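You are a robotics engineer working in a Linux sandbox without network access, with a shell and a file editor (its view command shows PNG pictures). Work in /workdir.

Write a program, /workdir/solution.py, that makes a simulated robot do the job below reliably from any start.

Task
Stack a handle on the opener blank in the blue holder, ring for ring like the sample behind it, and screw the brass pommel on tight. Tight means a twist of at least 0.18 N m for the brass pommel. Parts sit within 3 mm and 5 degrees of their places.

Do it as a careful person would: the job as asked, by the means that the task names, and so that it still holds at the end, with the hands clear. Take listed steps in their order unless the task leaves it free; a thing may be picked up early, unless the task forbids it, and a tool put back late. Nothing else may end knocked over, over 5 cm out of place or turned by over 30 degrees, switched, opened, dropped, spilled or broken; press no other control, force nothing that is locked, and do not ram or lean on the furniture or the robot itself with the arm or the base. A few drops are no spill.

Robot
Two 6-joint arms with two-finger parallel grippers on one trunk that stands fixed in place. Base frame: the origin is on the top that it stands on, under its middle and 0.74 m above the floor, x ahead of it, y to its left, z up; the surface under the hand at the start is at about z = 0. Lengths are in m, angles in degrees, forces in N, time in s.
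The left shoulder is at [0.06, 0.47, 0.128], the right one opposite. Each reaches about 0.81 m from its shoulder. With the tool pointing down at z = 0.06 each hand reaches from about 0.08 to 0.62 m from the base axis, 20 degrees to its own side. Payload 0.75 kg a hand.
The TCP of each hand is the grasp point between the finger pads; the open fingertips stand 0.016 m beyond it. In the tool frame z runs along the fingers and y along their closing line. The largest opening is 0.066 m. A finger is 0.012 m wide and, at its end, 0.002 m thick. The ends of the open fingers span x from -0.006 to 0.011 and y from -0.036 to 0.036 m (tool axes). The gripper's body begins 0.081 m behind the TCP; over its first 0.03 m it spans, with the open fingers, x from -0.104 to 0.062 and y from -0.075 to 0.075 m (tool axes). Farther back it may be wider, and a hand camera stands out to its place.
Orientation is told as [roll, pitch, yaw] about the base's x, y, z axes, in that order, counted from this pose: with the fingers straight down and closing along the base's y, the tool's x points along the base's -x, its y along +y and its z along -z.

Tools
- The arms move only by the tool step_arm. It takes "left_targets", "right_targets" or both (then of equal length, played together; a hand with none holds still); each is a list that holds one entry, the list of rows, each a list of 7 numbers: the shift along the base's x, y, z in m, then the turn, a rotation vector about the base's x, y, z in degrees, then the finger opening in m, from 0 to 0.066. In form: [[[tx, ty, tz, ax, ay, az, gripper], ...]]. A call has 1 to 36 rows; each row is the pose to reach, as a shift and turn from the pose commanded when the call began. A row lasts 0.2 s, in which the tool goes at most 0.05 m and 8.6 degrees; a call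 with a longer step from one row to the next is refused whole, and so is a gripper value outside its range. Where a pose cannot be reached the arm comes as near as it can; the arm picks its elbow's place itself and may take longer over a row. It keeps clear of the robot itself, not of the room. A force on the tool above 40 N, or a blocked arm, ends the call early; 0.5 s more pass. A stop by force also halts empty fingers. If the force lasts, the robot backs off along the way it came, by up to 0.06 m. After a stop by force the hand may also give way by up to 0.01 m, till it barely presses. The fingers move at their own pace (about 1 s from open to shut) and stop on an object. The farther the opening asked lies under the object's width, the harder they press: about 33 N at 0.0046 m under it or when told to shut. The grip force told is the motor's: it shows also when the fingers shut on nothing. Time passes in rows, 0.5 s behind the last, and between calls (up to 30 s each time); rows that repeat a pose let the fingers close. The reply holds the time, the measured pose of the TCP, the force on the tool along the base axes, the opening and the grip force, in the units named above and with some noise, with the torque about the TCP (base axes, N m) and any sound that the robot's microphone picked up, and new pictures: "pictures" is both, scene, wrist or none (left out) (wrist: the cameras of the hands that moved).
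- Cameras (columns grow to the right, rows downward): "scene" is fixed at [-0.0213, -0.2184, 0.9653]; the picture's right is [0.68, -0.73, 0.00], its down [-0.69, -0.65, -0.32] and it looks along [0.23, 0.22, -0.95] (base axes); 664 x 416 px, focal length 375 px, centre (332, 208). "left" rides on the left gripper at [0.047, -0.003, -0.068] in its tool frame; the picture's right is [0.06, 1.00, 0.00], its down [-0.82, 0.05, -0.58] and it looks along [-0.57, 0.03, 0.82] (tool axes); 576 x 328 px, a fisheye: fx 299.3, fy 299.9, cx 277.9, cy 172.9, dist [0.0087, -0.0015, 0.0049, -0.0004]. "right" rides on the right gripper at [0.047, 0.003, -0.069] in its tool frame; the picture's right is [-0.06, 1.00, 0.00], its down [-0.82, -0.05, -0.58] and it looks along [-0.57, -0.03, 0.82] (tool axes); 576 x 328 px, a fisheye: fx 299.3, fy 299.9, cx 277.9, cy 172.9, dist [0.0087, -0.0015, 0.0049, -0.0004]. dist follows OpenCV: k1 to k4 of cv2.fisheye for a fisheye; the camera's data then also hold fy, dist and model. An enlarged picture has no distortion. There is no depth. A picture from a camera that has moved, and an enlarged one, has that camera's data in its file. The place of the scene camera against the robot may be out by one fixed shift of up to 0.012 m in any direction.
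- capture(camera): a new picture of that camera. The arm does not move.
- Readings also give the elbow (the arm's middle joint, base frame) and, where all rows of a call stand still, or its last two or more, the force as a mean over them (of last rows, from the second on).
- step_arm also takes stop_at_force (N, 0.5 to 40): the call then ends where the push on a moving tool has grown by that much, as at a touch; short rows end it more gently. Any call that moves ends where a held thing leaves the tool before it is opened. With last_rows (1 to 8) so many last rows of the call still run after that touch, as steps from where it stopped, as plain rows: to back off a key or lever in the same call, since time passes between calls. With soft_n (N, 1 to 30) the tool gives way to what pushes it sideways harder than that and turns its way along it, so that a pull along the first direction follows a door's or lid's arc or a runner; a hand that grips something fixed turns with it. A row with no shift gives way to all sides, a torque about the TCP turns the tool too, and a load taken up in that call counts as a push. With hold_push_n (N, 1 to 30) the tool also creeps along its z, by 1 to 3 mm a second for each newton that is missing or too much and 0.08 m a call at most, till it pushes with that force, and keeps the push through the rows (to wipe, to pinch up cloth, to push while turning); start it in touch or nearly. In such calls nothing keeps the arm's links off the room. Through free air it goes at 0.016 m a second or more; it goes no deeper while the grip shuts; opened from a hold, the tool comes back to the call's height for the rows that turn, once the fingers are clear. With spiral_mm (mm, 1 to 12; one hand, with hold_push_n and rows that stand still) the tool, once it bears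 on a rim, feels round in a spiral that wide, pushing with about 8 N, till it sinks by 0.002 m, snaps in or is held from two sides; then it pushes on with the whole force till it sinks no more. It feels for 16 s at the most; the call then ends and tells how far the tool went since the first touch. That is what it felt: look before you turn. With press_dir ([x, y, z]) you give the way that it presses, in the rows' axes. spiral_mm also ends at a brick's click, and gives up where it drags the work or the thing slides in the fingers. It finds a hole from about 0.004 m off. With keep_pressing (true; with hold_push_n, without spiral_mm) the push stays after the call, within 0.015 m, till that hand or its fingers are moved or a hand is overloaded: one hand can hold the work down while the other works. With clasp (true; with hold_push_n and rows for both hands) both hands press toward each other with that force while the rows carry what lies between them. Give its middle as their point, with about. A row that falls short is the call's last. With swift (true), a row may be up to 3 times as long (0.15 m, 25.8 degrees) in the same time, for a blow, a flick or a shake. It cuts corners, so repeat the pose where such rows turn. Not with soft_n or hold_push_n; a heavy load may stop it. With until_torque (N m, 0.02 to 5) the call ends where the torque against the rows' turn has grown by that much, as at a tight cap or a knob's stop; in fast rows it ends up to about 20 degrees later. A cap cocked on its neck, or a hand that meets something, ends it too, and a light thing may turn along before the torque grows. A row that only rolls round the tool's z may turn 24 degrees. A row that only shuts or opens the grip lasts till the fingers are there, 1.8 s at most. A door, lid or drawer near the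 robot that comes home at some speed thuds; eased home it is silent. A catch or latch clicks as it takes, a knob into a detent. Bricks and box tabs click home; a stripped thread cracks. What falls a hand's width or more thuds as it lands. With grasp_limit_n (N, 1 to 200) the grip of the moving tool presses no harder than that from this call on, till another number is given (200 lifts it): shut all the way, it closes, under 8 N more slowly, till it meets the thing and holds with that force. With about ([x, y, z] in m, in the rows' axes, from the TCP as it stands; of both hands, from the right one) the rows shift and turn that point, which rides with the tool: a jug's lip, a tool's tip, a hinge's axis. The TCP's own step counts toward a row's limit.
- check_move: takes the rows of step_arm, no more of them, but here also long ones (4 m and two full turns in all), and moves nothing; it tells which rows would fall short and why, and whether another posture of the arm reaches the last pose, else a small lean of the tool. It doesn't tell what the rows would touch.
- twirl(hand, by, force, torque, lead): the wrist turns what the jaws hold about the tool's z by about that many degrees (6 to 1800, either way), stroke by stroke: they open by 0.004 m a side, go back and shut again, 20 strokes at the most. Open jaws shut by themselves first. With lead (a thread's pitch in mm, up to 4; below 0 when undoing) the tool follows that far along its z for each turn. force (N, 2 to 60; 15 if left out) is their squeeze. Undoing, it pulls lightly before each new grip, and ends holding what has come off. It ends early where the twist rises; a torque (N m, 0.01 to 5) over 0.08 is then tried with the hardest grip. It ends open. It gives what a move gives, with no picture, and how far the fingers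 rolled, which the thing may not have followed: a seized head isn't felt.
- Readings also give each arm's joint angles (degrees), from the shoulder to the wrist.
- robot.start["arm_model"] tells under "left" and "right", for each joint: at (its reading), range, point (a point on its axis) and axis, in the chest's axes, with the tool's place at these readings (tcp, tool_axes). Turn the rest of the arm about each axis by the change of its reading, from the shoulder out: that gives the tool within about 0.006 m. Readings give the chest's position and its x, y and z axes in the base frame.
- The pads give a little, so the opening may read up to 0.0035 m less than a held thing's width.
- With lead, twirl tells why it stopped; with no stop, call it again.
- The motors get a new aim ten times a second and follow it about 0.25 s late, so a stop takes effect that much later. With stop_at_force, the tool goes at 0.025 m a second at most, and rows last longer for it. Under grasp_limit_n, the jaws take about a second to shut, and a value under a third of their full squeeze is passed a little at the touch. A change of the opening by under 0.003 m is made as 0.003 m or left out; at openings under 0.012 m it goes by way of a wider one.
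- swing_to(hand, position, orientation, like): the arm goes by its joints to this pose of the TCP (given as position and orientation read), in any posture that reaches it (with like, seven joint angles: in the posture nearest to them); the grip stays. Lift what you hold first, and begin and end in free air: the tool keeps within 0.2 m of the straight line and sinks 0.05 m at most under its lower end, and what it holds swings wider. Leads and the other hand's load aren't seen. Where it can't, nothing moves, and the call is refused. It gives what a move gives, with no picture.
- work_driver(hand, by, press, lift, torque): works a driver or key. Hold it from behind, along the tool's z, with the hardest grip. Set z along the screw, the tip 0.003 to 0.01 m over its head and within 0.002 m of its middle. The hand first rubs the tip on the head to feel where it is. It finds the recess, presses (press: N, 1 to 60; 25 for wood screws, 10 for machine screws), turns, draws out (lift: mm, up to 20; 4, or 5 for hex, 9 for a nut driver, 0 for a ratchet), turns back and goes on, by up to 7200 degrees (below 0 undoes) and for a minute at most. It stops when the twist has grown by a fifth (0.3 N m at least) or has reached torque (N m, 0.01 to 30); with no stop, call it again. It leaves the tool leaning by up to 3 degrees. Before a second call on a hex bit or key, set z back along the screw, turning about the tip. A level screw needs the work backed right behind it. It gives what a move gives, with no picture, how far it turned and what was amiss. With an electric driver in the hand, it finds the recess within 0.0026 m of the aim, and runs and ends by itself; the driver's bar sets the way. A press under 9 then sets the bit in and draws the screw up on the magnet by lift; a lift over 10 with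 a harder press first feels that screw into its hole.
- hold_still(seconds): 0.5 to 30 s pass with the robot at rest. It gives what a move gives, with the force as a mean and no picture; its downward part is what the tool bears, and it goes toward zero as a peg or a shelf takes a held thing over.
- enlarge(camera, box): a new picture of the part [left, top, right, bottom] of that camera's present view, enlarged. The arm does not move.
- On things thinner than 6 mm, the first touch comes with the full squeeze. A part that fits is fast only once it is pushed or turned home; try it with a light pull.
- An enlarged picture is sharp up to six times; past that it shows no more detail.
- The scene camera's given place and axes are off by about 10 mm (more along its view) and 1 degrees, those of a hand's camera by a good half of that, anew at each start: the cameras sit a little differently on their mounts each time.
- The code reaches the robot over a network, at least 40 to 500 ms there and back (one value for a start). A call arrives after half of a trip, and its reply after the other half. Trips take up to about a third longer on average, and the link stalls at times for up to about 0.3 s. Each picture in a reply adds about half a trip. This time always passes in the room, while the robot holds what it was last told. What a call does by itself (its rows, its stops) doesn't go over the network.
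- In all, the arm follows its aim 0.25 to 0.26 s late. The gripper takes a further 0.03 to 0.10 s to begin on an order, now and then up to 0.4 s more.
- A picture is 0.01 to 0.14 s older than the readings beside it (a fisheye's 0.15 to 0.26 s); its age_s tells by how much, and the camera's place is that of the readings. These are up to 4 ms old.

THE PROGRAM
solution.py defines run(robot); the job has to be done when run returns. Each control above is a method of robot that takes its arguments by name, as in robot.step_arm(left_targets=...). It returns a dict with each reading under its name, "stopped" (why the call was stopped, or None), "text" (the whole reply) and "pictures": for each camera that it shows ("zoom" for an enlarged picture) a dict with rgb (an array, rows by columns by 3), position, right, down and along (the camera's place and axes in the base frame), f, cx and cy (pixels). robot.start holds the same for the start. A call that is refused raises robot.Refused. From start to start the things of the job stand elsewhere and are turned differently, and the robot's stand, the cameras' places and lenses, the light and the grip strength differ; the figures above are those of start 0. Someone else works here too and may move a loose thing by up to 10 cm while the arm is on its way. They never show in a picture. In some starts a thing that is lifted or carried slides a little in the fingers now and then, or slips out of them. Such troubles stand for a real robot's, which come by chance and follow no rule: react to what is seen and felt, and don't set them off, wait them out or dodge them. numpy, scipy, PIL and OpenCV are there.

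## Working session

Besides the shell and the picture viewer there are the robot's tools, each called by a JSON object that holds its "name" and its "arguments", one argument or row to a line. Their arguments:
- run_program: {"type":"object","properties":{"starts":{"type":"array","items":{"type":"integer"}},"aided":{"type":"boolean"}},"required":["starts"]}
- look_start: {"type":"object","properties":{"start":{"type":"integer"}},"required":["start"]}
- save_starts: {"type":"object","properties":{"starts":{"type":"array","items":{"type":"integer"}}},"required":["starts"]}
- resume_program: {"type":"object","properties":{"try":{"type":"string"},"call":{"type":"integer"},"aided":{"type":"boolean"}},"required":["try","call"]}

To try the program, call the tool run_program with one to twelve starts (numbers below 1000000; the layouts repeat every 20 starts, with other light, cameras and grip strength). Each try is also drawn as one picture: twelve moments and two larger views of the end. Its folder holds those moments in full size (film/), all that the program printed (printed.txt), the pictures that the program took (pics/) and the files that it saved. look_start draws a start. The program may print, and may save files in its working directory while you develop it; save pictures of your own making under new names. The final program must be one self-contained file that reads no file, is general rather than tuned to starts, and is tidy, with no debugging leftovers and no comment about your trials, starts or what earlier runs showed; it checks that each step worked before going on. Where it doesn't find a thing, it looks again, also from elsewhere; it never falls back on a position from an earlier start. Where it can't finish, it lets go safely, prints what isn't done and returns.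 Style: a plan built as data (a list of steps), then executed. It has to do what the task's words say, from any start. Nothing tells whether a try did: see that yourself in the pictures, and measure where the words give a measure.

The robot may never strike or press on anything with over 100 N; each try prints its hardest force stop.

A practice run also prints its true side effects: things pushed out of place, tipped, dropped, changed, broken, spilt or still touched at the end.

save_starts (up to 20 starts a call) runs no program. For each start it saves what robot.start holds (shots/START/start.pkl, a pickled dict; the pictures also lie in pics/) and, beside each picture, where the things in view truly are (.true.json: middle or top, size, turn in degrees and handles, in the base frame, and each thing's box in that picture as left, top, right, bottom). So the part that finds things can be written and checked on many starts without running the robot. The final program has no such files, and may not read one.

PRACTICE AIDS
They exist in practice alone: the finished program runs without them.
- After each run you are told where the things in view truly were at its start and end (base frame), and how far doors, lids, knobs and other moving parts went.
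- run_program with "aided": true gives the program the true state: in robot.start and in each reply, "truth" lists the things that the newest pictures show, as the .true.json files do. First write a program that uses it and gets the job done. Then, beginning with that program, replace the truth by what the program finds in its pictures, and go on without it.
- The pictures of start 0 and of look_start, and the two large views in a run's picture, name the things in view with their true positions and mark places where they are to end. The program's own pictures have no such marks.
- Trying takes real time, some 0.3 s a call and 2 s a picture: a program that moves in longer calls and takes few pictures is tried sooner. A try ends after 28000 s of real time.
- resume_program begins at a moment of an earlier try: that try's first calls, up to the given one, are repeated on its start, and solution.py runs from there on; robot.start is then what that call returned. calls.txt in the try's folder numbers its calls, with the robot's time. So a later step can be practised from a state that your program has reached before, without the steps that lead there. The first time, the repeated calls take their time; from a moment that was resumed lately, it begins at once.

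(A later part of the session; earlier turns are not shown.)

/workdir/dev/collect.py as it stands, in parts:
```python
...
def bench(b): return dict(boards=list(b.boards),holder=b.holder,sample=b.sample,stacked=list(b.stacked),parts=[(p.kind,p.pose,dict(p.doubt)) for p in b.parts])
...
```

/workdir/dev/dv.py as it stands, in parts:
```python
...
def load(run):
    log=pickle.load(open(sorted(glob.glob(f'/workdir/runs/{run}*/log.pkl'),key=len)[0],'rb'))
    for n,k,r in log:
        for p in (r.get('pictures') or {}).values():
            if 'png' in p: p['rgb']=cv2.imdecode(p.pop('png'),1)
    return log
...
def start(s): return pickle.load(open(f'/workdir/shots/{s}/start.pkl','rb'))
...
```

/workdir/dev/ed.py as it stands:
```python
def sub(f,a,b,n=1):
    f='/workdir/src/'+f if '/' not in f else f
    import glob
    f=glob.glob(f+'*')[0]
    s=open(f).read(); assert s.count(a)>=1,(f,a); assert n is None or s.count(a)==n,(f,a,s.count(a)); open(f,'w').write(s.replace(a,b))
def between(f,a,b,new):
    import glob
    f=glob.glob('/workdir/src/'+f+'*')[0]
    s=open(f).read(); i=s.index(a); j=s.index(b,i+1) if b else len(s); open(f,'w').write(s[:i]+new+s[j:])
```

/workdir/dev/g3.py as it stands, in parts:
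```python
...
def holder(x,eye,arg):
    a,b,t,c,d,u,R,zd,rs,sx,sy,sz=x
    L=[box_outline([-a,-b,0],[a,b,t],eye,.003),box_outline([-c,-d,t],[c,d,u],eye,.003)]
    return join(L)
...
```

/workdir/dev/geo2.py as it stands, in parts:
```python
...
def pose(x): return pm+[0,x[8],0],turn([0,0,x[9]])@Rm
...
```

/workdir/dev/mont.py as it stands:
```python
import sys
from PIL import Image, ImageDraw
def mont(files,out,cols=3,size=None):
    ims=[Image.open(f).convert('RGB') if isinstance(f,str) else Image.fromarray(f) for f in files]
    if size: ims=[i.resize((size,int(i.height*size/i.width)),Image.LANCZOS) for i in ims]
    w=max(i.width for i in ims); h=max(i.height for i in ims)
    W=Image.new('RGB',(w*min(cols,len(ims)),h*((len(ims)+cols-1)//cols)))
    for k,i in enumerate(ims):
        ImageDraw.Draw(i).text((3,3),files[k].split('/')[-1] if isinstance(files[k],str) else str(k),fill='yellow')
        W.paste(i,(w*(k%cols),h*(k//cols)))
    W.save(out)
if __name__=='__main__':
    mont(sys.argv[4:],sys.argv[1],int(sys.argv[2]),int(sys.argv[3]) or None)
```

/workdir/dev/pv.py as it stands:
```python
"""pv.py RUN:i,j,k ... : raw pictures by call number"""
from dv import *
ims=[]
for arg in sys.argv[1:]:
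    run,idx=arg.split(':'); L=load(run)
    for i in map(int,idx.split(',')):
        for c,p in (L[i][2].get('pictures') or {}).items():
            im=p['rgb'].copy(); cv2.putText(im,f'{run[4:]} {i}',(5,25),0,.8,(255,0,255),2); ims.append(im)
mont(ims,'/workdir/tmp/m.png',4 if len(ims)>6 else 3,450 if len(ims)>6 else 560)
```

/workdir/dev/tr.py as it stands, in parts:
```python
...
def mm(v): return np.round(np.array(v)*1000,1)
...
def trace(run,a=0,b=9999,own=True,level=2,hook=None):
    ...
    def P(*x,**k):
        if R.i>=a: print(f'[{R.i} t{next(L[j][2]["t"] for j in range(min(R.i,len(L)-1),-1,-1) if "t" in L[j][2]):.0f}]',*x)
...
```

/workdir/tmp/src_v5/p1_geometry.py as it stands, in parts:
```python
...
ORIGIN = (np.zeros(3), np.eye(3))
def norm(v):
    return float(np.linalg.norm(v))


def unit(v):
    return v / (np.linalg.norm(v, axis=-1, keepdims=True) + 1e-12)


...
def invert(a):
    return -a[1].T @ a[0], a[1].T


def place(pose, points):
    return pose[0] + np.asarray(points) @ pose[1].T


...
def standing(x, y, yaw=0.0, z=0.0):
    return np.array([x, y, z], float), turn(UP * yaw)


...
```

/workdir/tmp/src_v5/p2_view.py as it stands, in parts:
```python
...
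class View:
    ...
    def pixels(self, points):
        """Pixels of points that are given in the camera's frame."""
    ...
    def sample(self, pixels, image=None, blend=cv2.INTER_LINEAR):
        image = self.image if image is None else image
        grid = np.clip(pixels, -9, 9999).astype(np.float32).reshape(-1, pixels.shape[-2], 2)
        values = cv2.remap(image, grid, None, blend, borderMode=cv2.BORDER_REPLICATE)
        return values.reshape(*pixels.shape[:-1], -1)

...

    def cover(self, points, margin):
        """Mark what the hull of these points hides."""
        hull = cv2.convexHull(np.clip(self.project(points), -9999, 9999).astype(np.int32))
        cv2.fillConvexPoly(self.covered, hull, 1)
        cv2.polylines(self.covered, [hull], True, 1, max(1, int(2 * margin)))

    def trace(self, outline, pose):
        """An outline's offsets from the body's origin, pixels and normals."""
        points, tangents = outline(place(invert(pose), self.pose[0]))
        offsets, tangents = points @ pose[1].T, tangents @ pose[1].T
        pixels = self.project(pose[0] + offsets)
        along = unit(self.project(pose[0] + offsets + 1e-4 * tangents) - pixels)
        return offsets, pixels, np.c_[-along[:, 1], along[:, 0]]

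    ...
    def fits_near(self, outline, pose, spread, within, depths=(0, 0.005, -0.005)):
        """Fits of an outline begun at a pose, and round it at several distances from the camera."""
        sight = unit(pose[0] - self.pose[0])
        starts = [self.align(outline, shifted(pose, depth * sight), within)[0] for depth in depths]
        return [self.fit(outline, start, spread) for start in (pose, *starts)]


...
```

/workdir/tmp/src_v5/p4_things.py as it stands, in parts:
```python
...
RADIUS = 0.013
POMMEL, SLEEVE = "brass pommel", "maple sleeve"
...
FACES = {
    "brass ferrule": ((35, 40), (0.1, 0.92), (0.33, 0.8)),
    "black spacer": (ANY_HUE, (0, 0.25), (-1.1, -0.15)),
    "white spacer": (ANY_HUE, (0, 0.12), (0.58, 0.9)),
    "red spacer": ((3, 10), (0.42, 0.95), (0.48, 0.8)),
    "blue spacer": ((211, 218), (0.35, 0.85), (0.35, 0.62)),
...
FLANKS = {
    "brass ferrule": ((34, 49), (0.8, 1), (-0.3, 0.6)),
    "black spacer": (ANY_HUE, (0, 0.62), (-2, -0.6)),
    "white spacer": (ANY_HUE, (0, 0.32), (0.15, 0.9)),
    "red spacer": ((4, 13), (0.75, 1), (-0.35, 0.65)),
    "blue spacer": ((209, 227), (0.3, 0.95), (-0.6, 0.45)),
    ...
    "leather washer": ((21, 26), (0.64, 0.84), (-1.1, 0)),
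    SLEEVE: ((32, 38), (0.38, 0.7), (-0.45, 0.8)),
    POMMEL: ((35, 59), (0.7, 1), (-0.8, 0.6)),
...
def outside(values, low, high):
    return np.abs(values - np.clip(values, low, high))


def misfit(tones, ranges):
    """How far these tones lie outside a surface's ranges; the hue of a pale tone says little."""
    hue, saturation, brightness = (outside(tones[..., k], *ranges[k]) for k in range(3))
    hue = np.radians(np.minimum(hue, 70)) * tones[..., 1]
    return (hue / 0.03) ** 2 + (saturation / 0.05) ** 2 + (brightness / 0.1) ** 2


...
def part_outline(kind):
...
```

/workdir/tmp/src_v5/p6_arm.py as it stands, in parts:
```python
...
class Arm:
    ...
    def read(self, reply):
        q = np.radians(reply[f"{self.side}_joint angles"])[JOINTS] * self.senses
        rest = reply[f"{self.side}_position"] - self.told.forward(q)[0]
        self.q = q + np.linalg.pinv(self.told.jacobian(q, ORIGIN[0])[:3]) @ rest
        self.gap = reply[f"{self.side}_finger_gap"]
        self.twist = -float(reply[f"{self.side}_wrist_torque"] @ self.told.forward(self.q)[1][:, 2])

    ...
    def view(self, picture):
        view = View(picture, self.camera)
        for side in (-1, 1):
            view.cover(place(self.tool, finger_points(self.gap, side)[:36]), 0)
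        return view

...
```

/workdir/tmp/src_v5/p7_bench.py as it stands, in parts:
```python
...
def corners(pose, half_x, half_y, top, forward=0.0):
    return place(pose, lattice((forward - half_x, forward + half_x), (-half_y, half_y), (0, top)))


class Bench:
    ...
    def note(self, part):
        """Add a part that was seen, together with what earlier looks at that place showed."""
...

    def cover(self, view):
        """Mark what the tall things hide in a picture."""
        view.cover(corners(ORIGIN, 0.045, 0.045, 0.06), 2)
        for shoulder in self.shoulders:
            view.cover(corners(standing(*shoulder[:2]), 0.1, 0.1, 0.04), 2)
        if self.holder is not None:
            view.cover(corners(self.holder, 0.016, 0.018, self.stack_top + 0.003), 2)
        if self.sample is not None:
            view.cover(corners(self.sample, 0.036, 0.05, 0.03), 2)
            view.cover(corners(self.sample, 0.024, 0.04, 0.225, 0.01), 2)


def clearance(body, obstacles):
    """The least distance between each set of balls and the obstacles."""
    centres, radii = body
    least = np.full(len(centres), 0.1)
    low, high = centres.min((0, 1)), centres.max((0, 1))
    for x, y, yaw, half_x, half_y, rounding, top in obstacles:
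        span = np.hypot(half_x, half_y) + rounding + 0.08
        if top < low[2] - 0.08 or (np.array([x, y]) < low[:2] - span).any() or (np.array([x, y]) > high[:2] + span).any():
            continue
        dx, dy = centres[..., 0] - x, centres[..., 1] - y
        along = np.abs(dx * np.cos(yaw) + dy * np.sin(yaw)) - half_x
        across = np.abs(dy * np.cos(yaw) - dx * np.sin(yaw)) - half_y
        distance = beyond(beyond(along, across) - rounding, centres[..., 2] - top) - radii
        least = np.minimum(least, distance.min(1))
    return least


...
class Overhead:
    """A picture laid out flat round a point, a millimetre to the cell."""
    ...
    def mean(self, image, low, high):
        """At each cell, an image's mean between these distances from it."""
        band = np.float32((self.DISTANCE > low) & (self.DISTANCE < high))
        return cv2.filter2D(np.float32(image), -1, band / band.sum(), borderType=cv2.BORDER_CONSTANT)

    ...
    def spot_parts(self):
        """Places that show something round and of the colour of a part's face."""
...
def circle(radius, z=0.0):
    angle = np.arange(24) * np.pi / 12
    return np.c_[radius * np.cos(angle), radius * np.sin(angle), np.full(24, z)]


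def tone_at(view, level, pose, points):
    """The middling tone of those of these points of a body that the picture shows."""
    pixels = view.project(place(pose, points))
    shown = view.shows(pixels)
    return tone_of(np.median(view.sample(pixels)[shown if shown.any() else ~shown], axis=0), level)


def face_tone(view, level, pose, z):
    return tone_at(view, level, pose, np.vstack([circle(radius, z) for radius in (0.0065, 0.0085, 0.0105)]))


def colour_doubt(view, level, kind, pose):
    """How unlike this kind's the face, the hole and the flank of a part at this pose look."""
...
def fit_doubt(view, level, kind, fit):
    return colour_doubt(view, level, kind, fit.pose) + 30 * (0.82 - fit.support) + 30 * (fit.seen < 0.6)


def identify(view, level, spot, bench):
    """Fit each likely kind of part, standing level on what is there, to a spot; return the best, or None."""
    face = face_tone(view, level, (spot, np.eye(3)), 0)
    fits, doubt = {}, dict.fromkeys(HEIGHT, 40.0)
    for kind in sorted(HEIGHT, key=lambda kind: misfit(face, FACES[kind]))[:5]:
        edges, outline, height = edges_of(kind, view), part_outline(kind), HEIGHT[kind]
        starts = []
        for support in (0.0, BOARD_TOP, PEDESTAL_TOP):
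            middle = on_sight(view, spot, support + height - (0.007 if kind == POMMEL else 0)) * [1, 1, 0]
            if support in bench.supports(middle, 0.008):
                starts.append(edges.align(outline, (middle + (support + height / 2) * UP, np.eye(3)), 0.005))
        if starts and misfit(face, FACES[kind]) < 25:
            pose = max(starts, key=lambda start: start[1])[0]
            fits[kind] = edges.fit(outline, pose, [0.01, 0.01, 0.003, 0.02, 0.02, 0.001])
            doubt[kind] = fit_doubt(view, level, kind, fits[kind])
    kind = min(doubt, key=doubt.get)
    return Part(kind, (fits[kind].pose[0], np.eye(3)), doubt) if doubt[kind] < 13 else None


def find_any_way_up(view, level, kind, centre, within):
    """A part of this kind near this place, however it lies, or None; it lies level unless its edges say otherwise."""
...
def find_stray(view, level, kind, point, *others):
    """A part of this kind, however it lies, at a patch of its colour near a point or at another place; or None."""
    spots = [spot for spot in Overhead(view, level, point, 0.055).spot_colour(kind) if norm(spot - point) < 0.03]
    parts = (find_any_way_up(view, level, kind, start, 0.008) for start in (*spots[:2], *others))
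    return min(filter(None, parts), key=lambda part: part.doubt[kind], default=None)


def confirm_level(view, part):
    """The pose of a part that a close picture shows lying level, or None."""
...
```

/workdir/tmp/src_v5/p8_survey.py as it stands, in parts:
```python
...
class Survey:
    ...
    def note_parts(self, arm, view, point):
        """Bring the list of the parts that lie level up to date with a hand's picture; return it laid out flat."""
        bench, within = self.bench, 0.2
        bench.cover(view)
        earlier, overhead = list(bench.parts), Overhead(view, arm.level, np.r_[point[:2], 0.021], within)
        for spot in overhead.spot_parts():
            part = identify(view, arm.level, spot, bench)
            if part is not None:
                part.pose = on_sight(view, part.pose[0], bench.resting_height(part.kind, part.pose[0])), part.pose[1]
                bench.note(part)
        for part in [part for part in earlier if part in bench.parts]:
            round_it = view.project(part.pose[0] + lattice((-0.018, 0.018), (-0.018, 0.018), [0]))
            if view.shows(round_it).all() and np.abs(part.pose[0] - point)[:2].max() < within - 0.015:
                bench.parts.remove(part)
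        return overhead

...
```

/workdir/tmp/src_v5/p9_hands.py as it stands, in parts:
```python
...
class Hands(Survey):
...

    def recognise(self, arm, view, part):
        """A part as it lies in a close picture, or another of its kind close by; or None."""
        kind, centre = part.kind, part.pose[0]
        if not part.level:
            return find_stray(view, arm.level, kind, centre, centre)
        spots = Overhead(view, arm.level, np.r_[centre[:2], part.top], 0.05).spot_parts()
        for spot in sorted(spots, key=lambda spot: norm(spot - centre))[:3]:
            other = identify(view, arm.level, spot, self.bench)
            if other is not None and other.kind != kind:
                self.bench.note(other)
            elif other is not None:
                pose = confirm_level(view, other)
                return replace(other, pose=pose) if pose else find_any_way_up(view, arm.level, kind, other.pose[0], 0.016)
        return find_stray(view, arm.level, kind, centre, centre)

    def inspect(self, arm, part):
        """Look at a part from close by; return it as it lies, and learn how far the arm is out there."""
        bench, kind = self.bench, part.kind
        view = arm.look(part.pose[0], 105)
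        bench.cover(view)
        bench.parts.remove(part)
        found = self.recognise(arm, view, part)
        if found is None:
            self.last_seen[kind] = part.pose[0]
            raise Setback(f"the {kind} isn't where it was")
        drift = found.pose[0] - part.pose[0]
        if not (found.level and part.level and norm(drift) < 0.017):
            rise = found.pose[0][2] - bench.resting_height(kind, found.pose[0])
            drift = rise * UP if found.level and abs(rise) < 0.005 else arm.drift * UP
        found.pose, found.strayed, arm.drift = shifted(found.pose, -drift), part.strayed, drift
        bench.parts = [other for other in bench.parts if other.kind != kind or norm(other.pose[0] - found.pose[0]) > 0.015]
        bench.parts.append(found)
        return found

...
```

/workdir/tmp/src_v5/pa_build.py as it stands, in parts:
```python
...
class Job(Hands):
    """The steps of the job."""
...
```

View /workdir/tmp/m.png

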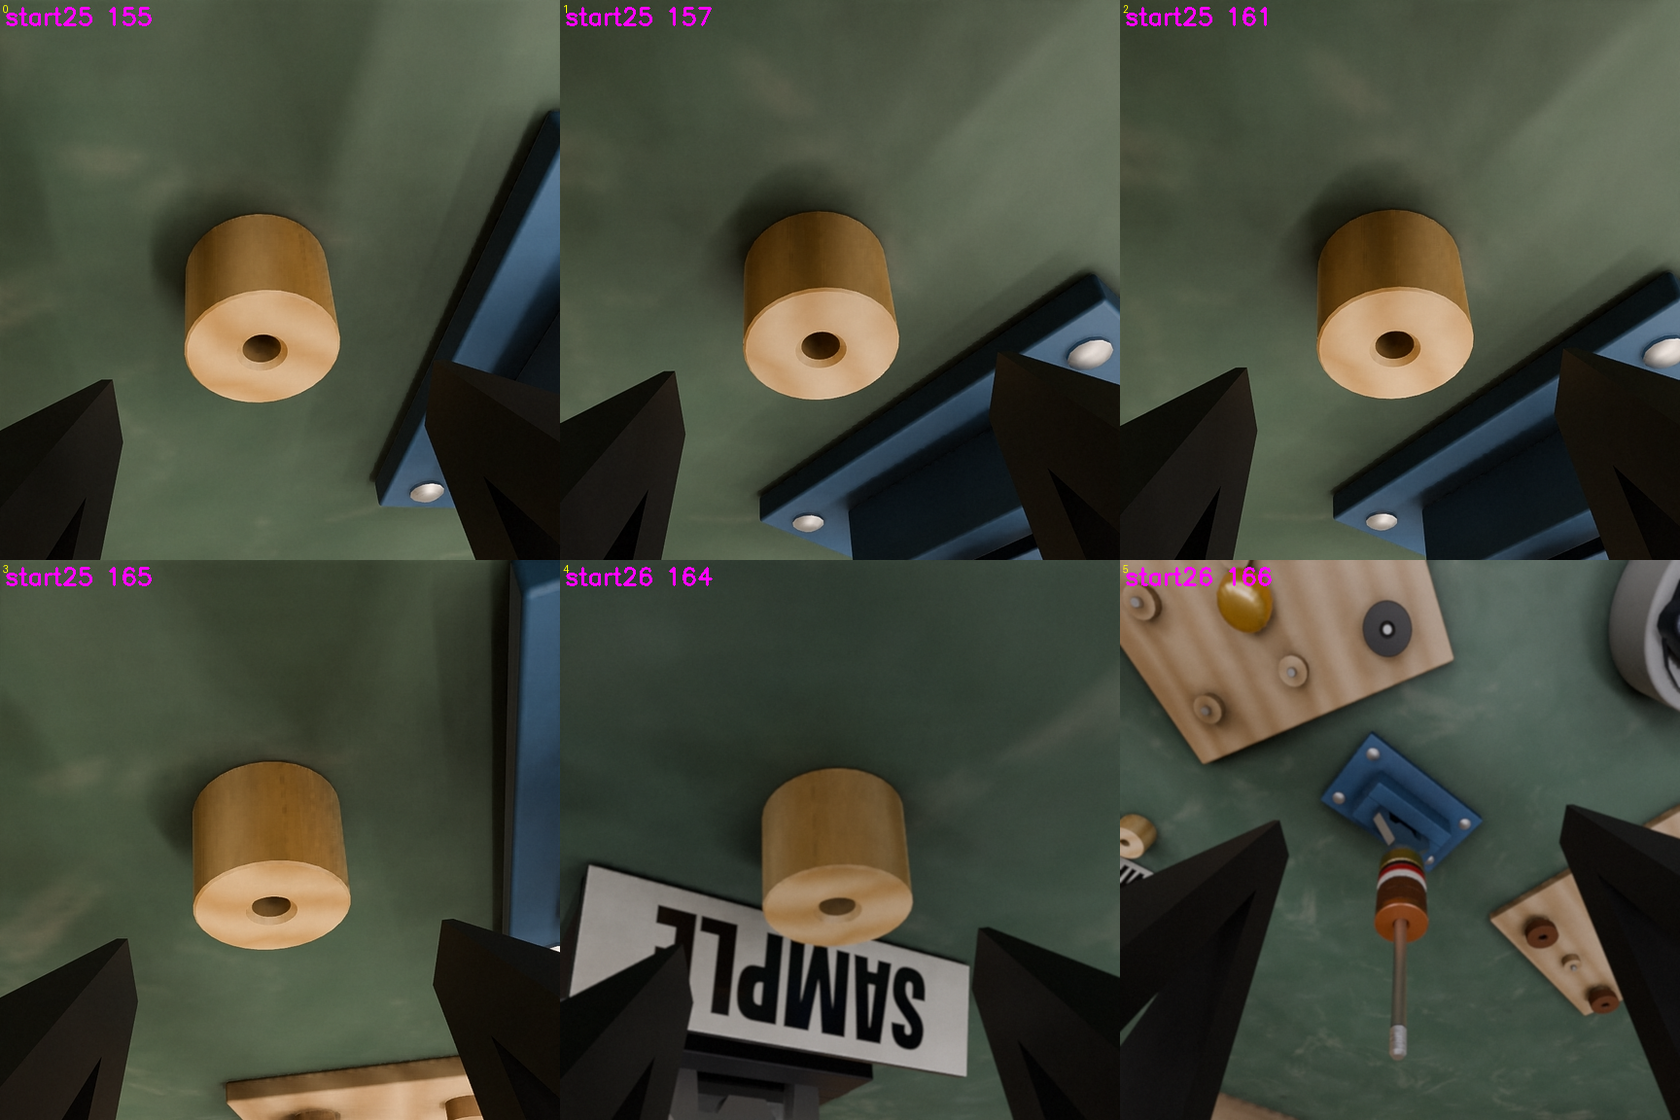

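```bash
cd /workdir/dev; cat > d1.py <<'E'
from tr import *
def hook(M,P):
    f=M.Job.recognise
    def g(J,arm,view,part):
        r=f(J,arm,view,part)
        if part.kind==M.SLEEVE:
            c=part.pose[0]
            O=M.Overhead(view,arm.level,np.r_[c[:2],part.top],0.05); sp=O.spot_parts()
            P('covered',view.covered.mean(),'spots',[mm(s) for s in sp], 'level',arm.level)
            for s in sp[:2]:
                face=M.face_tone(view,arm.level,(s,np.eye(3)),0); P(face.round(2),M.misfit(face,M.FACES[M.SLEEVE]))
                o=M.identify(view,arm.level,s,J.bench); P(o and (o.kind,round(o.doubt[o.kind],1)))
            cv2.imwrite(f'/workdir/tmp/c{M.R.i}.png',(view.image*(1-.6*view.covered[...,None]))[...,::-1])
        return r
    M.Job.recognise=g
trace('028_start25',152,166,level=1,hook=hook)
E
python3 d1.py
```

```text
[152 t222] PICK r maple sleeve [309.7 -16.5  10. ] cost 0.84 tilt 20 mid [ 4.  0. 11.] tilts [20, 26, 32, 38, 45, 54, 63]
[155 t230] covered 0.14868465470679013 spots [array([310.7, -17.5,  20. ])] level 4.691348075866699
[155 t230] [31.9   0.38  0.67] 0.0
[155 t230] ('maple sleeve', np.float64(-2.7))
[155 t230] inspect r maple sleeve [309.7 -16.5  10. ] tilt 0 drift [ 1.4  0.3 -0.5]
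[157 t233] covered 1.0 spots [] level 4.691348075866699
[157 t233] !! stack ring 8 (maple sleeve): the maple sleeve isn't where it was
[157 t233] SEARCH ('maple sleeve',) {'thorough': True}
[159 t238] PICK r maple sleeve [311.5 -14.7  10. ] cost 1.20 tilt 20 mid [ 4. -0. 11.] tilts [20, 26, 32, 38, 45, 54, 63]
[161 t244] covered 1.0 spots [] level 4.691348075866699
[161 t244] !! stack ring 8 (maple sleeve): the maple sleeve isn't where it was
[161 t244] SEARCH ('maple sleeve',) {'thorough': True}
[163 t249] PICK r maple sleeve [310.9 -14.9  10. ] cost 1.66 tilt 32 mid [ 4. -0. 11.] tilts [20, 26, 32, 38, 45, 54, 63]
[165 t253] covered 0.13562463831018517 spots [array([309.9, -18.9,  20. ]), array([306.9, -39.9,  20. ])] level 4.691348075866699
[165 t253] [32.01  0.39  0.68] 0.0
[165 t253] ('maple sleeve', np.float64(-2.6))
[165 t253] [33.69  0.69  0.13] 48.38557
[165 t253] ('brass pommel', np.float64(10.0))
[165 t253] inspect r maple sleeve [310.9 -14.9  10. ] tilt 0 drift [-0.1 -2.  -0.6]
End 167 enlarge[ WARN:0@15.396] global loadsave.cpp:1063 imwrite_ Unsupported depth image for selected encoder is fallbacked to CV_8U.
```

```bash
cd /workdir/dev; sed -i "s/trace('028_start25',152,166,level=1,hook=hook)/M,L=trace('028_start26',150,172,level=1,hook=hook)/" d1.py; python3 - <<'E'
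s=open('/workdir/dev/d1.py').read()
s=s.replace("            cv2.imwrite","            P([(p.kind,mm(p.pose[0])) for p in J.bench.parts if norm(p.pose[0]-c)<.08], mm(J.bench.sample[0]), mm(c), r and mm(r.pose[0]))\n            cv2.imwrite")
open('/workdir/dev/d1.py','w').write(s)
E
python3 d1.py; python3 - <<'E'
import sys; sys.path.insert(0,'/workdir/dev')
from dv import *
L=load('028_start26')
print([(i,n) for i,(n,k,r) in enumerate(L) if 148<i<175])
E
```

```text
[150 t231] SEARCH ('maple sleeve',) {'thorough': True}
[152 t234] CLOSER [328.1  48.9  10. ] maple sleeve
[155 t242] CLOSER [48.3  2.  10. ] maple sleeve
[162 t263] PICK r maple sleeve [ 345.  -192.5   10. ] cost 1.66 tilt 32 mid [ 4. -0. 11.] tilts [20, 26, 32, 38, 45, 54, 63]
[164 t269] covered 0.3552637924382716 spots [array([ 324. , -206.5,   20. ])] level 4.477336883544922
[164 t269] [35.05  0.58  0.23] 21.48243
[164 t269] ('brass pommel', np.float64(11.7))
[164 t269] [('brass pommel', array([ 341.1, -194.6,   10.2]))] [ 409.7 -180.     0. ] [ 345.  -192.5   10. ] [ 342.5 -193.5    9.4]
[164 t269] inspect r maple sleeve [ 345.  -192.5   10. ] tilt 0 drift [-2.5 -1.  -0.6]
[164 t269] !! stack ring 8 (maple sleeve): the maple sleeve can't be reached as it lies
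[164 t269] !! stack ring 8 (maple sleeve): no maple sleeve is found within reach
[164 t269] SEARCH ('maple sleeve',) {'thorough': True}
[166 t302] CLOSER [328.1  50.   10. ] maple sleeve
[172 t319] PICK r maple sleeve [ 342.7 -192.1   10. ] cost 1.44 tilt 20 mid [ 4.  0. 11.] tilts [20, 26, 32, 38, 45, 54, 63]
End 173 step_arm
[(149, 'enlarge'), (150, 'step_arm'), (151, 'step_arm'), (152, 'enlarge'), (153, 'step_arm'), (154, 'step_arm'), (155, 'enlarge'), (156, 'step_arm'), (157, 'enlarge'), (158, 'step_arm'), (159, 'step_arm'), (160, 'enlarge'), (161, 'step_arm'), (162, 'enlarge'), (163, 'step_arm'), (164, 'enlarge'), (165, 'step_arm'), (166, 'enlarge'), (167, 'step_arm'), (168, 'step_arm'), (169, 'enlarge'), (170, 'step_arm'), (171, 'step_arm'), (172, 'enlarge'), (173, 'step_arm'), (174, 'step_arm')][ WARN:0@25.699] global loadsave.cpp:1063 imwrite_ Unsupported depth image for selected encoder is fallbacked to CV_8U.
```

```bash
cd /workdir/dev; cat ed.py; python3 - <<'E'
from ed import *
between('p2','    def cover(self, points, margin):','    def trace(self','''    def cover(self, points, margin, farthest=9.0):
        """Mark what the hull of these points hides, as far as it lies before the camera and within this depth."""
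        points = (points - self.pose[0]) @ self.pose[1]
        for depth, side in ((0.02, 1), (farthest, -1)):
            kept = side * (points[:, 2] - depth) > 0
            cuts = [a + (b - a) * (depth - a[2]) / (b[2] - a[2]) for a, b in product(points[kept], points[~kept])]
            points = np.vstack([points[kept], *cuts])
        if len(points):
            hull = cv2.convexHull(self.pixels(points).astype(np.int32))
            cv2.fillConvexPoly(self.covered, hull, 1)
            cv2.polylines(self.covered, [hull], True, 1, max(1, int(2 * margin)))

''')
between('p7','    def cover(self, view):','def clearance(','''    def cover(self, view, farthest=9.0):
        """Mark what the tall things within this depth hide in a picture."""
        boxes = [corners(ORIGIN, 0.045, 0.045, 0.06),
                 *(corners(standing(*shoulder[:2]), 0.1, 0.1, 0.04) for shoulder in self.shoulders)]
        if self.holder is not None:
            boxes.append(corners(self.holder, 0.016, 0.018, self.stack_top + 0.003))
        if self.sample is not None:
            boxes += [corners(self.sample, 0.036, 0.05, 0.03), corners(self.sample, 0.024, 0.04, 0.225, 0.01)]
        for box in boxes:
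            view.cover(box, 2, farthest)


''')
between('p9','    def recognise(self','    def inspect(self','''    def recognise(self, arm, view, part):
        """A part as it lies in a close picture, or another of its kind close by; or None, with a note of what is there."""
        kind, centre, others = part.kind, part.pose[0], []
        spots = Overhead(view, arm.level, np.r_[centre[:2], part.top], 0.05).spot_parts() if part.level else []
        for spot in sorted(spots, key=lambda spot: norm(spot - centre))[:3]:
            other = identify(view, arm.level, spot, self.bench)
            if other is not None and other.kind == kind:
                pose = confirm_level(view, other)
                return replace(other, pose=pose) if pose else find_any_way_up(view, arm.level, kind, other.pose[0], 0.016)
            if other is not None and norm(other.pose[0] - centre) < 0.02:
                others.append(other)
        found = find_stray(view, arm.level, kind, centre, centre)
        for other in others:
            same_place = found is not None and norm(other.pose[0] - found.pose[0]) < 0.012
            if same_place and other.doubt[other.kind] < found.doubt[kind]:
                found = None
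            if found is None or not same_place:
                self.bench.note(other)
        return found

''')
sub('p9',"        bench.cover(view)\n        bench.parts.remove(part)","        bench.cover(view, place(invert(view.pose), part.pose[0])[2] - RADIUS)\n        bench.parts.remove(part)")
E
cat ri.py | head -40
```

```text
def sub(f,a,b,n=1):
    f='/workdir/src/'+f if '/' not in f else f
    import glob
    f=glob.glob(f+'*')[0]
    s=open(f).read(); assert s.count(a)>=1,(f,a); assert n is None or s.count(a)==n,(f,a,s.count(a)); open(f,'w').write(s.replace(a,b))
def between(f,a,b,new):
    import glob
    f=glob.glob('/workdir/src/'+f+'*')[0]
    s=open(f).read(); i=s.index(a); j=s.index(b,i+1) if b else len(s); open(f,'w').write(s[:i]+new+s[j:])
"""regression of inspect"""
from dv import *
class A: pass
sel=sys.argv[1] if sys.argv[1:] else '*'
ims=[];n=0;t0=time.time()
for d in cases('inspect',sel):
    v=mkview(d['view']); b=mkbench(d['bench']); H=Hands.__new__(Hands); H.bench=b; H.last_seen={}; H.failed_grasps=[]
    part=min(b.parts,key=lambda p:norm(p.pose[0]-d['pose'][0]))
    a=A(); a.level=d['level']; a.drift=d['drift']; a.look=lambda *x:v
    try: r=H.inspect(a,part); out=shifted(r.pose,a.drift)
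    except Setback: out=None
    o=d['out']; n+=1
    if (out is None)!=(o is None) or out is not None and (norm(out[0]-o[0])>.0012 or degrees_between(out[1][:,2],o[1][:,2])>3) or d['kind']==POMMEL:
        f=lambda x:None if x is None else '%s t%.0f'%(mm(x[0]),degrees_between(x[1][:,2],UP))
        print(len(ims),d['run'],d['i'],d['kind'],'old',f(o),'new',f(out))
        ims.append(show(v,part_outline(d['kind']),out or o or d['pose'],250,40))
print(n,time.time()-t0)
mont(ims,'/workdir/tmp/m.png',6)
```

```bash
cd /workdir/dev; cat > d1.py <<'E'
from tr import *
trace(sys.argv[1],int(sys.argv[2]),int(sys.argv[3]),own=False,level=1)
E
(python3 d1.py 028_start25 152 158; python3 d1.py 028_start26 160 165) & python3 ri.py > /workdir/tmp/ri.txt; wait; cat /workdir/tmp/ri.txt | tail -30
cat > dropper.py <<'E'

class _Dropper:
    """dev only: lets a carried part go now and then"""
    def __init__(s, r):
        s._r = r; s.start = r.start; s.Refused = r.Refused
        s.rng = np.random.default_rng(int(abs(r.start['left_position'][0]) * 1e4)); s.gap = {}; s.cool = 0
    def __getattr__(s, n):
        def f(**k):
            side = next((h for h in ('left', 'right') if h + '_targets' in k), None)
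            if n == 'step_arm' and set(k) == {side + '_targets'}:
                rows = k[side + '_targets'][0]
                if rows[0][6] == 0 and len(rows) > 7 and norm(rows[-1][:3]) > .08 and s.gap.get(side, 0) > .02 and s.rng.random() < .4:
                    j = int(s.rng.integers(1, len(rows) - 1))
                    s._r.step_arm(**{side + '_targets': [rows[:j] + [[*row[:6], .036] for row in rows[j:j + 3]]]})
                    r = s._r.step_arm(**{side + '_targets': [[[0] * 7]]})
                    print('DEV drop at', np.round(r[side + '_position'], 3), 't', r['t'])
                    r = dict(r); r['stopped'] = 'the held thing left the tool'; s.gap[side] = 0
                    return r
            r = getattr(s._r, n)(**k)
            if side: s.gap[side] = r[side + '_finger_gap']
            return r
        return f
_run0 = run
E
cat > rec_drop.py <<'E'
_run1 = run
def run(robot): _run1(_Dropper(robot))
E
```

```text
[152 t222] PICK r maple sleeve [309.7 -16.5  10. ] cost 0.84 tilt 20 mid [ 4.  0. 11.] tilts [20, 26, 32, 38, 45, 54, 63]
[155 t230] inspect r maple sleeve [309.7 -16.5  10. ] tilt 0 drift [ 1.4  0.3 -0.5]
[157 t233] !! stack ring 8 (maple sleeve): the maple sleeve isn't where it was
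[157 t233] SEARCH ('maple sleeve',) {'thorough': True}
End 159 enlarge
[162 t263] PICK r maple sleeve [ 345.  -192.5   10. ] cost 1.66 tilt 32 mid [ 4. -0. 11.] tilts [20, 26, 32, 38, 45, 54, 63]
[164 t269] inspect r maple sleeve [ 345.  -192.5   10. ] tilt 0 drift [-2.4 -1.  -0.6]
[165 t302] !! stack ring 8 (maple sleeve): the right arm fell short of its goal
[165 t302] PICK r maple sleeve [ 345.  -192.5   10. ] cost 2.02 tilt 32 mid [ 4.  0. 11.] tilts [20, 26, 32, 38, 45, 54, 63]
End 166 step_arm
0 018_start1 306 brass pommel old [  70.7 -185.4   27.6] t0 new [  70.8 -184.7   26.2] t0
1 018_start1 318 brass pommel old [202.8  -1.8  16.2] t8 new [202.5  -1.4  16.5] t0
2 018_start3 264 brass pommel old [ 257.5 -383.1    9.9] t0 new [ 257.6 -382.8    8.9] t0
3 026_start20 267 brass pommel old [ 153.  -232.6   21.4] t15 new [ 153.5 -231.6   19.1] t17
4 026_start20 269 brass pommel old [ 152.7 -232.6   22.4] t23 new [ 153.4 -232.    21.3] t24
5 026_start24 141 maple sleeve old None new [466.6 155.5  13.9] t0
6 026_start24 273 brass pommel old [ 306.  -262.5   17.7] t0 new [ 306.2 -262.2   16.4] t0
7 026_start24 285 brass pommel old None new None
8 026_start24 291 brass pommel old [175.4  59.8   7.9] t8 new [174.7  61.6  10.7] t0
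9 026_start27 256 brass pommel old [ 240.7 -228.9    9. ] t0 new [ 240.4 -228.1    6.7] t0
10 026_start27 268 brass pommel old [138.6  -6.3   4.5] t24 new [137.8  -0.7  15.1] t0
11 026_start27 270 brass pommel old [143.7  -4.3   2.3] t36 new [138.   -0.4  15.4] t0
12 026_start27 276 brass pommel old [139.    2.4  14.9] t62 new [137.9  -0.9  15.4] t0
13 026_start27 278 brass pommel old [139.4  -3.9  10.6] t16 new [137.6  -0.4  14.8] t0
14 026_start27 280 brass pommel old [141.4  -3.    6.6] t28 new [137.6  -0.1  15.5] t0
15 026_start27 282 brass pommel old [139.2  -3.9  10.8] t11 new [137.9  -0.6  15. ] t0
16 026_start27 284 brass pommel old [137.9  -0.3  14. ] t0 new [137.8  -0.2  13.9] t0
17 026_start27 286 brass pommel old [138.6  -5.9   5.5] t23 new [138.3  -0.9  15. ] t0
18 026_start27 292 brass pommel old None new None
19 026_start27 298 brass pommel old [137.7  -0.5  15.5] t0 new [137.7  -0.9  14.6] t0
20 026_start34 145 maple sleeve old [162.1 152.7  29. ] t43 new None
21 026_start34 149 maple sleeve old [179.9 149.3  13.4] t90 new None
22 026_start34 154 maple sleeve old [ 149.2 -102.    10. ] t87 new None
23 026_start34 156 maple sleeve old [282.7 -66.4  26.8] t86 new None
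24 026_start34 159 maple sleeve old None new [293.5 -70.8  25.9] t67
25 026_start34 164 maple sleeve old [410.2 131.2  17.1] t0 new None
26 026_start34 302 brass pommel old [ 237.  -138.6   23.9] t19 new [ 237.4 -138.    21.9] t24
27 026_start34 304 brass pommel old [ 237.2 -138.7   24. ] t19 new [ 237.5 -138.1   22.3] t25
28 026_start34 316 brass pommel old [122.5  -0.7  10.8] t0 new [120.3   2.   16.3] t0
118 25.488064289093018
```

```bash
cd /workdir/dev; cat > d1.py <<'E'
from tr import *
def hook(M,P):
    f=M.Job.recognise
    def g(J,arm,view,part):
        r=f(J,arm,view,part)
        if part.kind==M.SLEEVE:
            c=part.pose[0]
            O=M.Overhead(view,arm.level,np.r_[c[:2],part.top],0.05); sp=O.spot_parts()
            P('covered',view.covered.mean(),'spots',[mm(s) for s in sp], 'level',arm.level,mm(view.pose[0]),mm(J.bench.holder[0]),r)
            cv2.imwrite(f'/workdir/tmp/c{M.R.i}.png',(view.image*(1-.6*view.covered[...,None]))[...,::-1].astype(np.uint8))
        return r
    M.Job.recognise=g
trace('028_start25',152,158,own=False,level=1,hook=hook)
E
python3 d1.py; grep -n "def cover" -A14 ../src/p2*
```

```text
[152 t222] PICK r maple sleeve [309.7 -16.5  10. ] cost 0.84 tilt 20 mid [ 4.  0. 11.] tilts [20, 26, 32, 38, 45, 54, 63]
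[155 t230] covered 0.13320131655092593 spots [array([310.7, -17.5,  20. ])] level 4.691348075866699 [325.6 -96.6  99.2] [242.    1.1   0. ] Part(kind='maple sleeve', pose=(array([ 0.311 , -0.0162,  0.0095]), array([[1., 0., 0.],
       [0., 1., 0.],
       [0., 0., 1.]])), doubt={'brass ferrule': np.float64(4.68454072774738), 'black spacer': 40.0, 'white spacer': 40.0, 'red spacer': 40.0, 'blue spacer': 40.0, 'green spacer': 40.0, 'yellow spacer': np.float64(9.286363556960387), 'copper ring': np.float64(7.752542451003356), 'leather washer': 40.0, 'maple sleeve': np.float64(-2.742834012868988), 'brass pommel': np.float64(11.74427126587211)}, strayed=False)
[155 t230] inspect r maple sleeve [309.7 -16.5  10. ] tilt 0 drift [ 1.4  0.3 -0.5]
[157 t233] covered 0.13712263695987653 spots [array([311.7, -16.5,  20. ])] level 4.691348075866699 [370.9 -72.8  99.6] [242.    1.1   0. ] None
[157 t233] !! stack ring 8 (maple sleeve): the maple sleeve isn't where it was
[157 t233] SEARCH ('maple sleeve',) {'thorough': True}
End 159 enlarge
64:    def cover(self, points, margin, farthest=9.0):
65-        """Mark what the hull of these points hides, as far as it lies before the camera and within this depth."""
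66-        points = (points - self.pose[0]) @ self.pose[1]
67-        for depth, side in ((0.02, 1), (farthest, -1)):
68-            kept = side * (points[:, 2] - depth) > 0
69-            cuts = [a + (b - a) * (depth - a[2]) / (b[2] - a[2]) for a, b in product(points[kept], points[~kept])]
70-            points = np.vstack([points[kept], *cuts])
71-        if len(points):
72-            hull = cv2.convexHull(self.pixels(points).astype(np.int32))
73-            cv2.fillConvexPoly(self.covered, hull, 1)
74-            cv2.polylines(self.covered, [hull], True, 1, max(1, int(2 * margin)))
75-
76-    def trace(self, outline, pose):
77-        """An outline's offsets from the body's origin, pixels and normals."""
78-        points, tangents = outline(place(invert(pose), self.pose[0]))
```

```bash
cd /workdir/dev; cat > d1.py <<'E'
from tr import *
def hook(M,P):
    f=M.Job.recognise
    def g(J,arm,view,part):
        if part.kind==M.SLEEVE and M.R.i==157:
            c=part.pose[0]
            O=M.Overhead(view,arm.level,np.r_[c[:2],part.top],0.05); sp=O.spot_parts()
            o=M.identify(view,arm.level,sp[0],J.bench); P(o.kind,mm(o.pose[0]),{k:round(float(v),1) for k,v in o.doubt.items()})
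            fits=view.fits_near(M.part_outline(M.SLEEVE),part.pose,M.UPRIGHT_SPREAD,.003)
            for ft in fits: P(mm(ft.pose[0]),ft.support,ft.seen,M.fit_doubt(view,arm.level,M.SLEEVE,ft),M.colour_doubt(view,arm.level,M.SLEEVE,ft.pose))
            pose=fits[0].pose; eye=place(invert(pose),view.pose[0]); wall=np.vstack([circle(RADIUS,s*.02) for s in(-.2,0,.2)])
            P('flank',M.tone_at(view,arm.level,pose,wall[wall[:, :2] @ unit(eye[:2]) > 0.7 * RADIUS]),'face',M.face_tone(view,arm.level,pose,.01))
            P(M.confirm_level(view,part), M.find_stray(view,arm.level,M.SLEEVE,c,c))
        return f(J,arm,view,part)
    M.Job.recognise=g
trace('028_start25',156,158,own=False,level=1,hook=hook)
E
python3 d1.py
```

```text
[157 t233] brass ferrule [311.8 -15.6  14.4] {'brass ferrule': -0.1, 'black spacer': 40.0, 'white spacer': 40.0, 'red spacer': 40.0, 'blue spacer': 40.0, 'green spacer': 40.0, 'yellow spacer': 22.8, 'copper ring': 17.3, 'leather washer': 40.0, 'maple sleeve': 1.2, 'brass pommel': 13.9}
[157 t233] [312.  -15.8  10.1] 0.9202595426365515 1.0 1.2585091539478865 4.2662954
[157 t233] [312.  -15.8  10.1] 0.9202410748274293 1.0 1.259063188221552 4.2662954
[157 t233] [312.  -15.8  10.1] 0.9184956286649318 1.0 1.318673544226848 4.2735424
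[157 t233] [312.  -15.8  10.1] 0.927779780308382 1.0 1.0329020237929711 4.2662954
[157 t233] flank [35.3332  0.8033 -0.2854] face [30.9798  0.3359  0.6366]
[157 t233] (array([ 0.312 , -0.0158,  0.0101]), array([[1., 0., 0.],
       [0., 1., 0.],
       [0., 0., 1.]])) Part(kind='maple sleeve', pose=(array([ 0.312 , -0.0158,  0.0101]), array([[ 1., -0.,  0.],
       [-0.,  1.,  0.],
       [-0., -0.,  1.]])), doubt={'brass ferrule': 40.0, 'black spacer': 40.0, 'white spacer': 40.0, 'red spacer': 40.0, 'blue spacer': 40.0, 'green spacer': 40.0, 'yellow spacer': 40.0, 'copper ring': 40.0, 'leather washer': 40.0, 'maple sleeve': np.float64(1.0127120894243902), 'brass pommel': 40.0}, strayed=False)
[157 t233] !! stack ring 8 (maple sleeve): the maple sleeve isn't where it was
[157 t233] SEARCH ('maple sleeve',) {'thorough': True}
End 159 enlarge
```

```bash
cd /workdir/dev; python3 - <<'E'
from ed import *
sub('p7',"""            doubt[kind] = fit_doubt(view, level, kind, fits[kind])
""","""            afloat = outside(fits[kind].pose[0][2] - pose[0][2], -0.005, 0.005)
            doubt[kind] = fit_doubt(view, level, kind, fits[kind]) + min(6, 1500 * afloat)
""")
sub('p4',"SLEEVE: ((32, 38), (0.38, 0.7), (-0.45, 0.8)),","SLEEVE: ((32, 38), (0.38, 0.78), (-0.45, 0.8)),")
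sub('p9',"other.doubt[other.kind] < found.doubt[kind]:","other.doubt[other.kind] < found.doubt[kind] - 3:")
E
cat > d1.py <<'E'
from tr import *
trace(sys.argv[1],int(sys.argv[2]),int(sys.argv[3]),own=False,level=1)
E
python3 d1.py 028_start25 152 157 & python3 ri.py > /workdir/tmp/ri2.txt; wait; diff /workdir/tmp/ri.txt /workdir/tmp/ri2.txt; grep -n "STACKED_FLANKS =" ../src/p4*; ls; cat tw.py | head -30
```

```text
[152 t222] PICK r maple sleeve [309.7 -16.5  10. ] cost 0.84 tilt 20 mid [ 4.  0. 11.] tilts [20, 26, 32, 38, 45, 54, 63]
[155 t230] inspect r maple sleeve [309.7 -16.5  10. ] tilt 0 drift [ 1.4  0.3 -0.5]
[157 t233] inspect r maple sleeve [309.7 -16.5  10. ] tilt 0 drift [2.3 0.7 0.1]
End 158 step_arm
26,30c26,29
< 25 026_start34 164 maple sleeve old [410.2 131.2  17.1] t0 new None
< 26 026_start34 302 brass pommel old [ 237.  -138.6   23.9] t19 new [ 237.4 -138.    21.9] t24
< 27 026_start34 304 brass pommel old [ 237.2 -138.7   24. ] t19 new [ 237.5 -138.1   22.3] t25
< 28 026_start34 316 brass pommel old [122.5  -0.7  10.8] t0 new [120.3   2.   16.3] t0
< 118 25.488064289093018
---
> 25 026_start34 302 brass pommel old [ 237.  -138.6   23.9] t19 new [ 237.4 -138.    21.9] t24
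> 26 026_start34 304 brass pommel old [ 237.2 -138.7   24. ] t19 new [ 237.5 -138.1   22.3] t25
> 27 026_start34 316 brass pommel old [122.5  -0.7  10.8] t0 new [120.3   2.   16.3] t0
> 118 23.527533531188965
62:STACKED_FLANKS = {**FLANKS, "copper ring": ((27, 31), (0.82, 1), (-0.05, 0.45)), POMMEL: ((35, 48), (0.7, 1), (-0.5, 0.55))}
base0.py
build.sh
c1.py
cal1.py
cal2.py
collect.py
core1.py
core2.py
d1.py
dropper.py
droptest.py
dry.py
ds.py
ds1.py
ds2.py
ds3.py
ds4.py
ds5.py
dv.py
ed.py
f1.py
f2.py
f3.py
fake.py
fr1.py
fr2.py
g3.py
g4.py
g5.py
g6.py
geo1.py
geo2.py
hyb.py
id1.py
id2.py
id3.py
id4.py
insp.py
k1.py
k2.py
k3.py
k4.py
kin.py
lg.py
m1.py
mont.py
none.py
pm1.py
pm2.py
pm3.py
pv.py
q1.py
r1.py
r2.py
r3.py
r4.py
r5.py
r6.py
rec.py
rec_drop.py
ri.py
rl.py
rl2.py
rn.py
rn2.py
rt.py
ss1.py
ss2.py
ss3.py
ss4.py
ss5.py
t1.py
t2.py
t3.py
t4.py
t5.py
t6.py
tc.py
tp1.py
tp2.py
tp3.py
tp4.py
tr.py
tw.py
vb.py
vis1.py
vis2.py
w1.py
from dv import *
ims=[]; S=dict(hit=0,miss=0,false=0)
for d in cases('wide',sys.argv[1]):
    v=mkview(d['view']); b=mkbench(d['bench']); b.cover(v); pt=d['point']+.018*UP
    T=[(k,np.array(t['centre'])) for t in d['truth'] for k in HEIGHT if k in t['name']]
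    O=Overhead(v,d['level'],pt,.2); P=[p for p in (identify(v,d['level'],s,b) for s in O.spot_parts()) if p]
    im=v.image.astype(np.uint8).copy(); out=[]
    for p in P: draw(v,v.trace(part_outline(p.kind),p.pose)[1][::3],im=im)
    for k in HEIGHT:
        if 'green' in k or 'yellow' in k: continue
        sp=[s for s in O.spot_colour(k) if all(norm(v.project(p.pose[0])-v.project(s))>.013*v.scale(s) for p in P)]
        for n,s in enumerate(sp):
            ok=any(kk==k and norm((c-s)[:2])<.025 for kk,c in T); out.append(('+' if ok else '-')+k.replace('brass ','')[:4]); S['hit' if ok else 'false']+=1
            u=v.project(s).astype(int); cv2.putText(im,k.replace('brass ','')[:3]+str(n),(int(u[0]),int(u[1])+8*list(HEIGHT).index(k)%24),0,.45,(0,255,255) if ok else (255,255,0),1); cv2.circle(im,(int(u[0]),int(u[1])),2,(0,255,255),-1)
    print(len(ims),len(P),out); ims.append(im)
print(S)
mont([ims[int(i)] for i in sys.argv[2:]],'/workdir/tmp/m.png',3,620)
```

```bash
cd /workdir/dev; python3 - <<'E'
from ed import *
sub('p4','''STACKED_FLANKS = {**FLANKS, "copper ring": ((27, 31), (0.82, 1), (-0.05, 0.45)), POMMEL: ((35, 48), (0.7, 1), (-0.5, 0.55))}''','''STACKED_FLANKS = {**FLANKS, "copper ring": ((27, 31), (0.82, 1), (-0.05, 0.45)),
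                  SLEEVE: ((32, 38), (0.38, 0.7), (-0.45, 0.8)), POMMEL: ((35, 48), (0.7, 1), (-0.5, 0.55))}''')
E
python3 pv.py 026_start34:145,149,159,164
```

```text
(no output)
```

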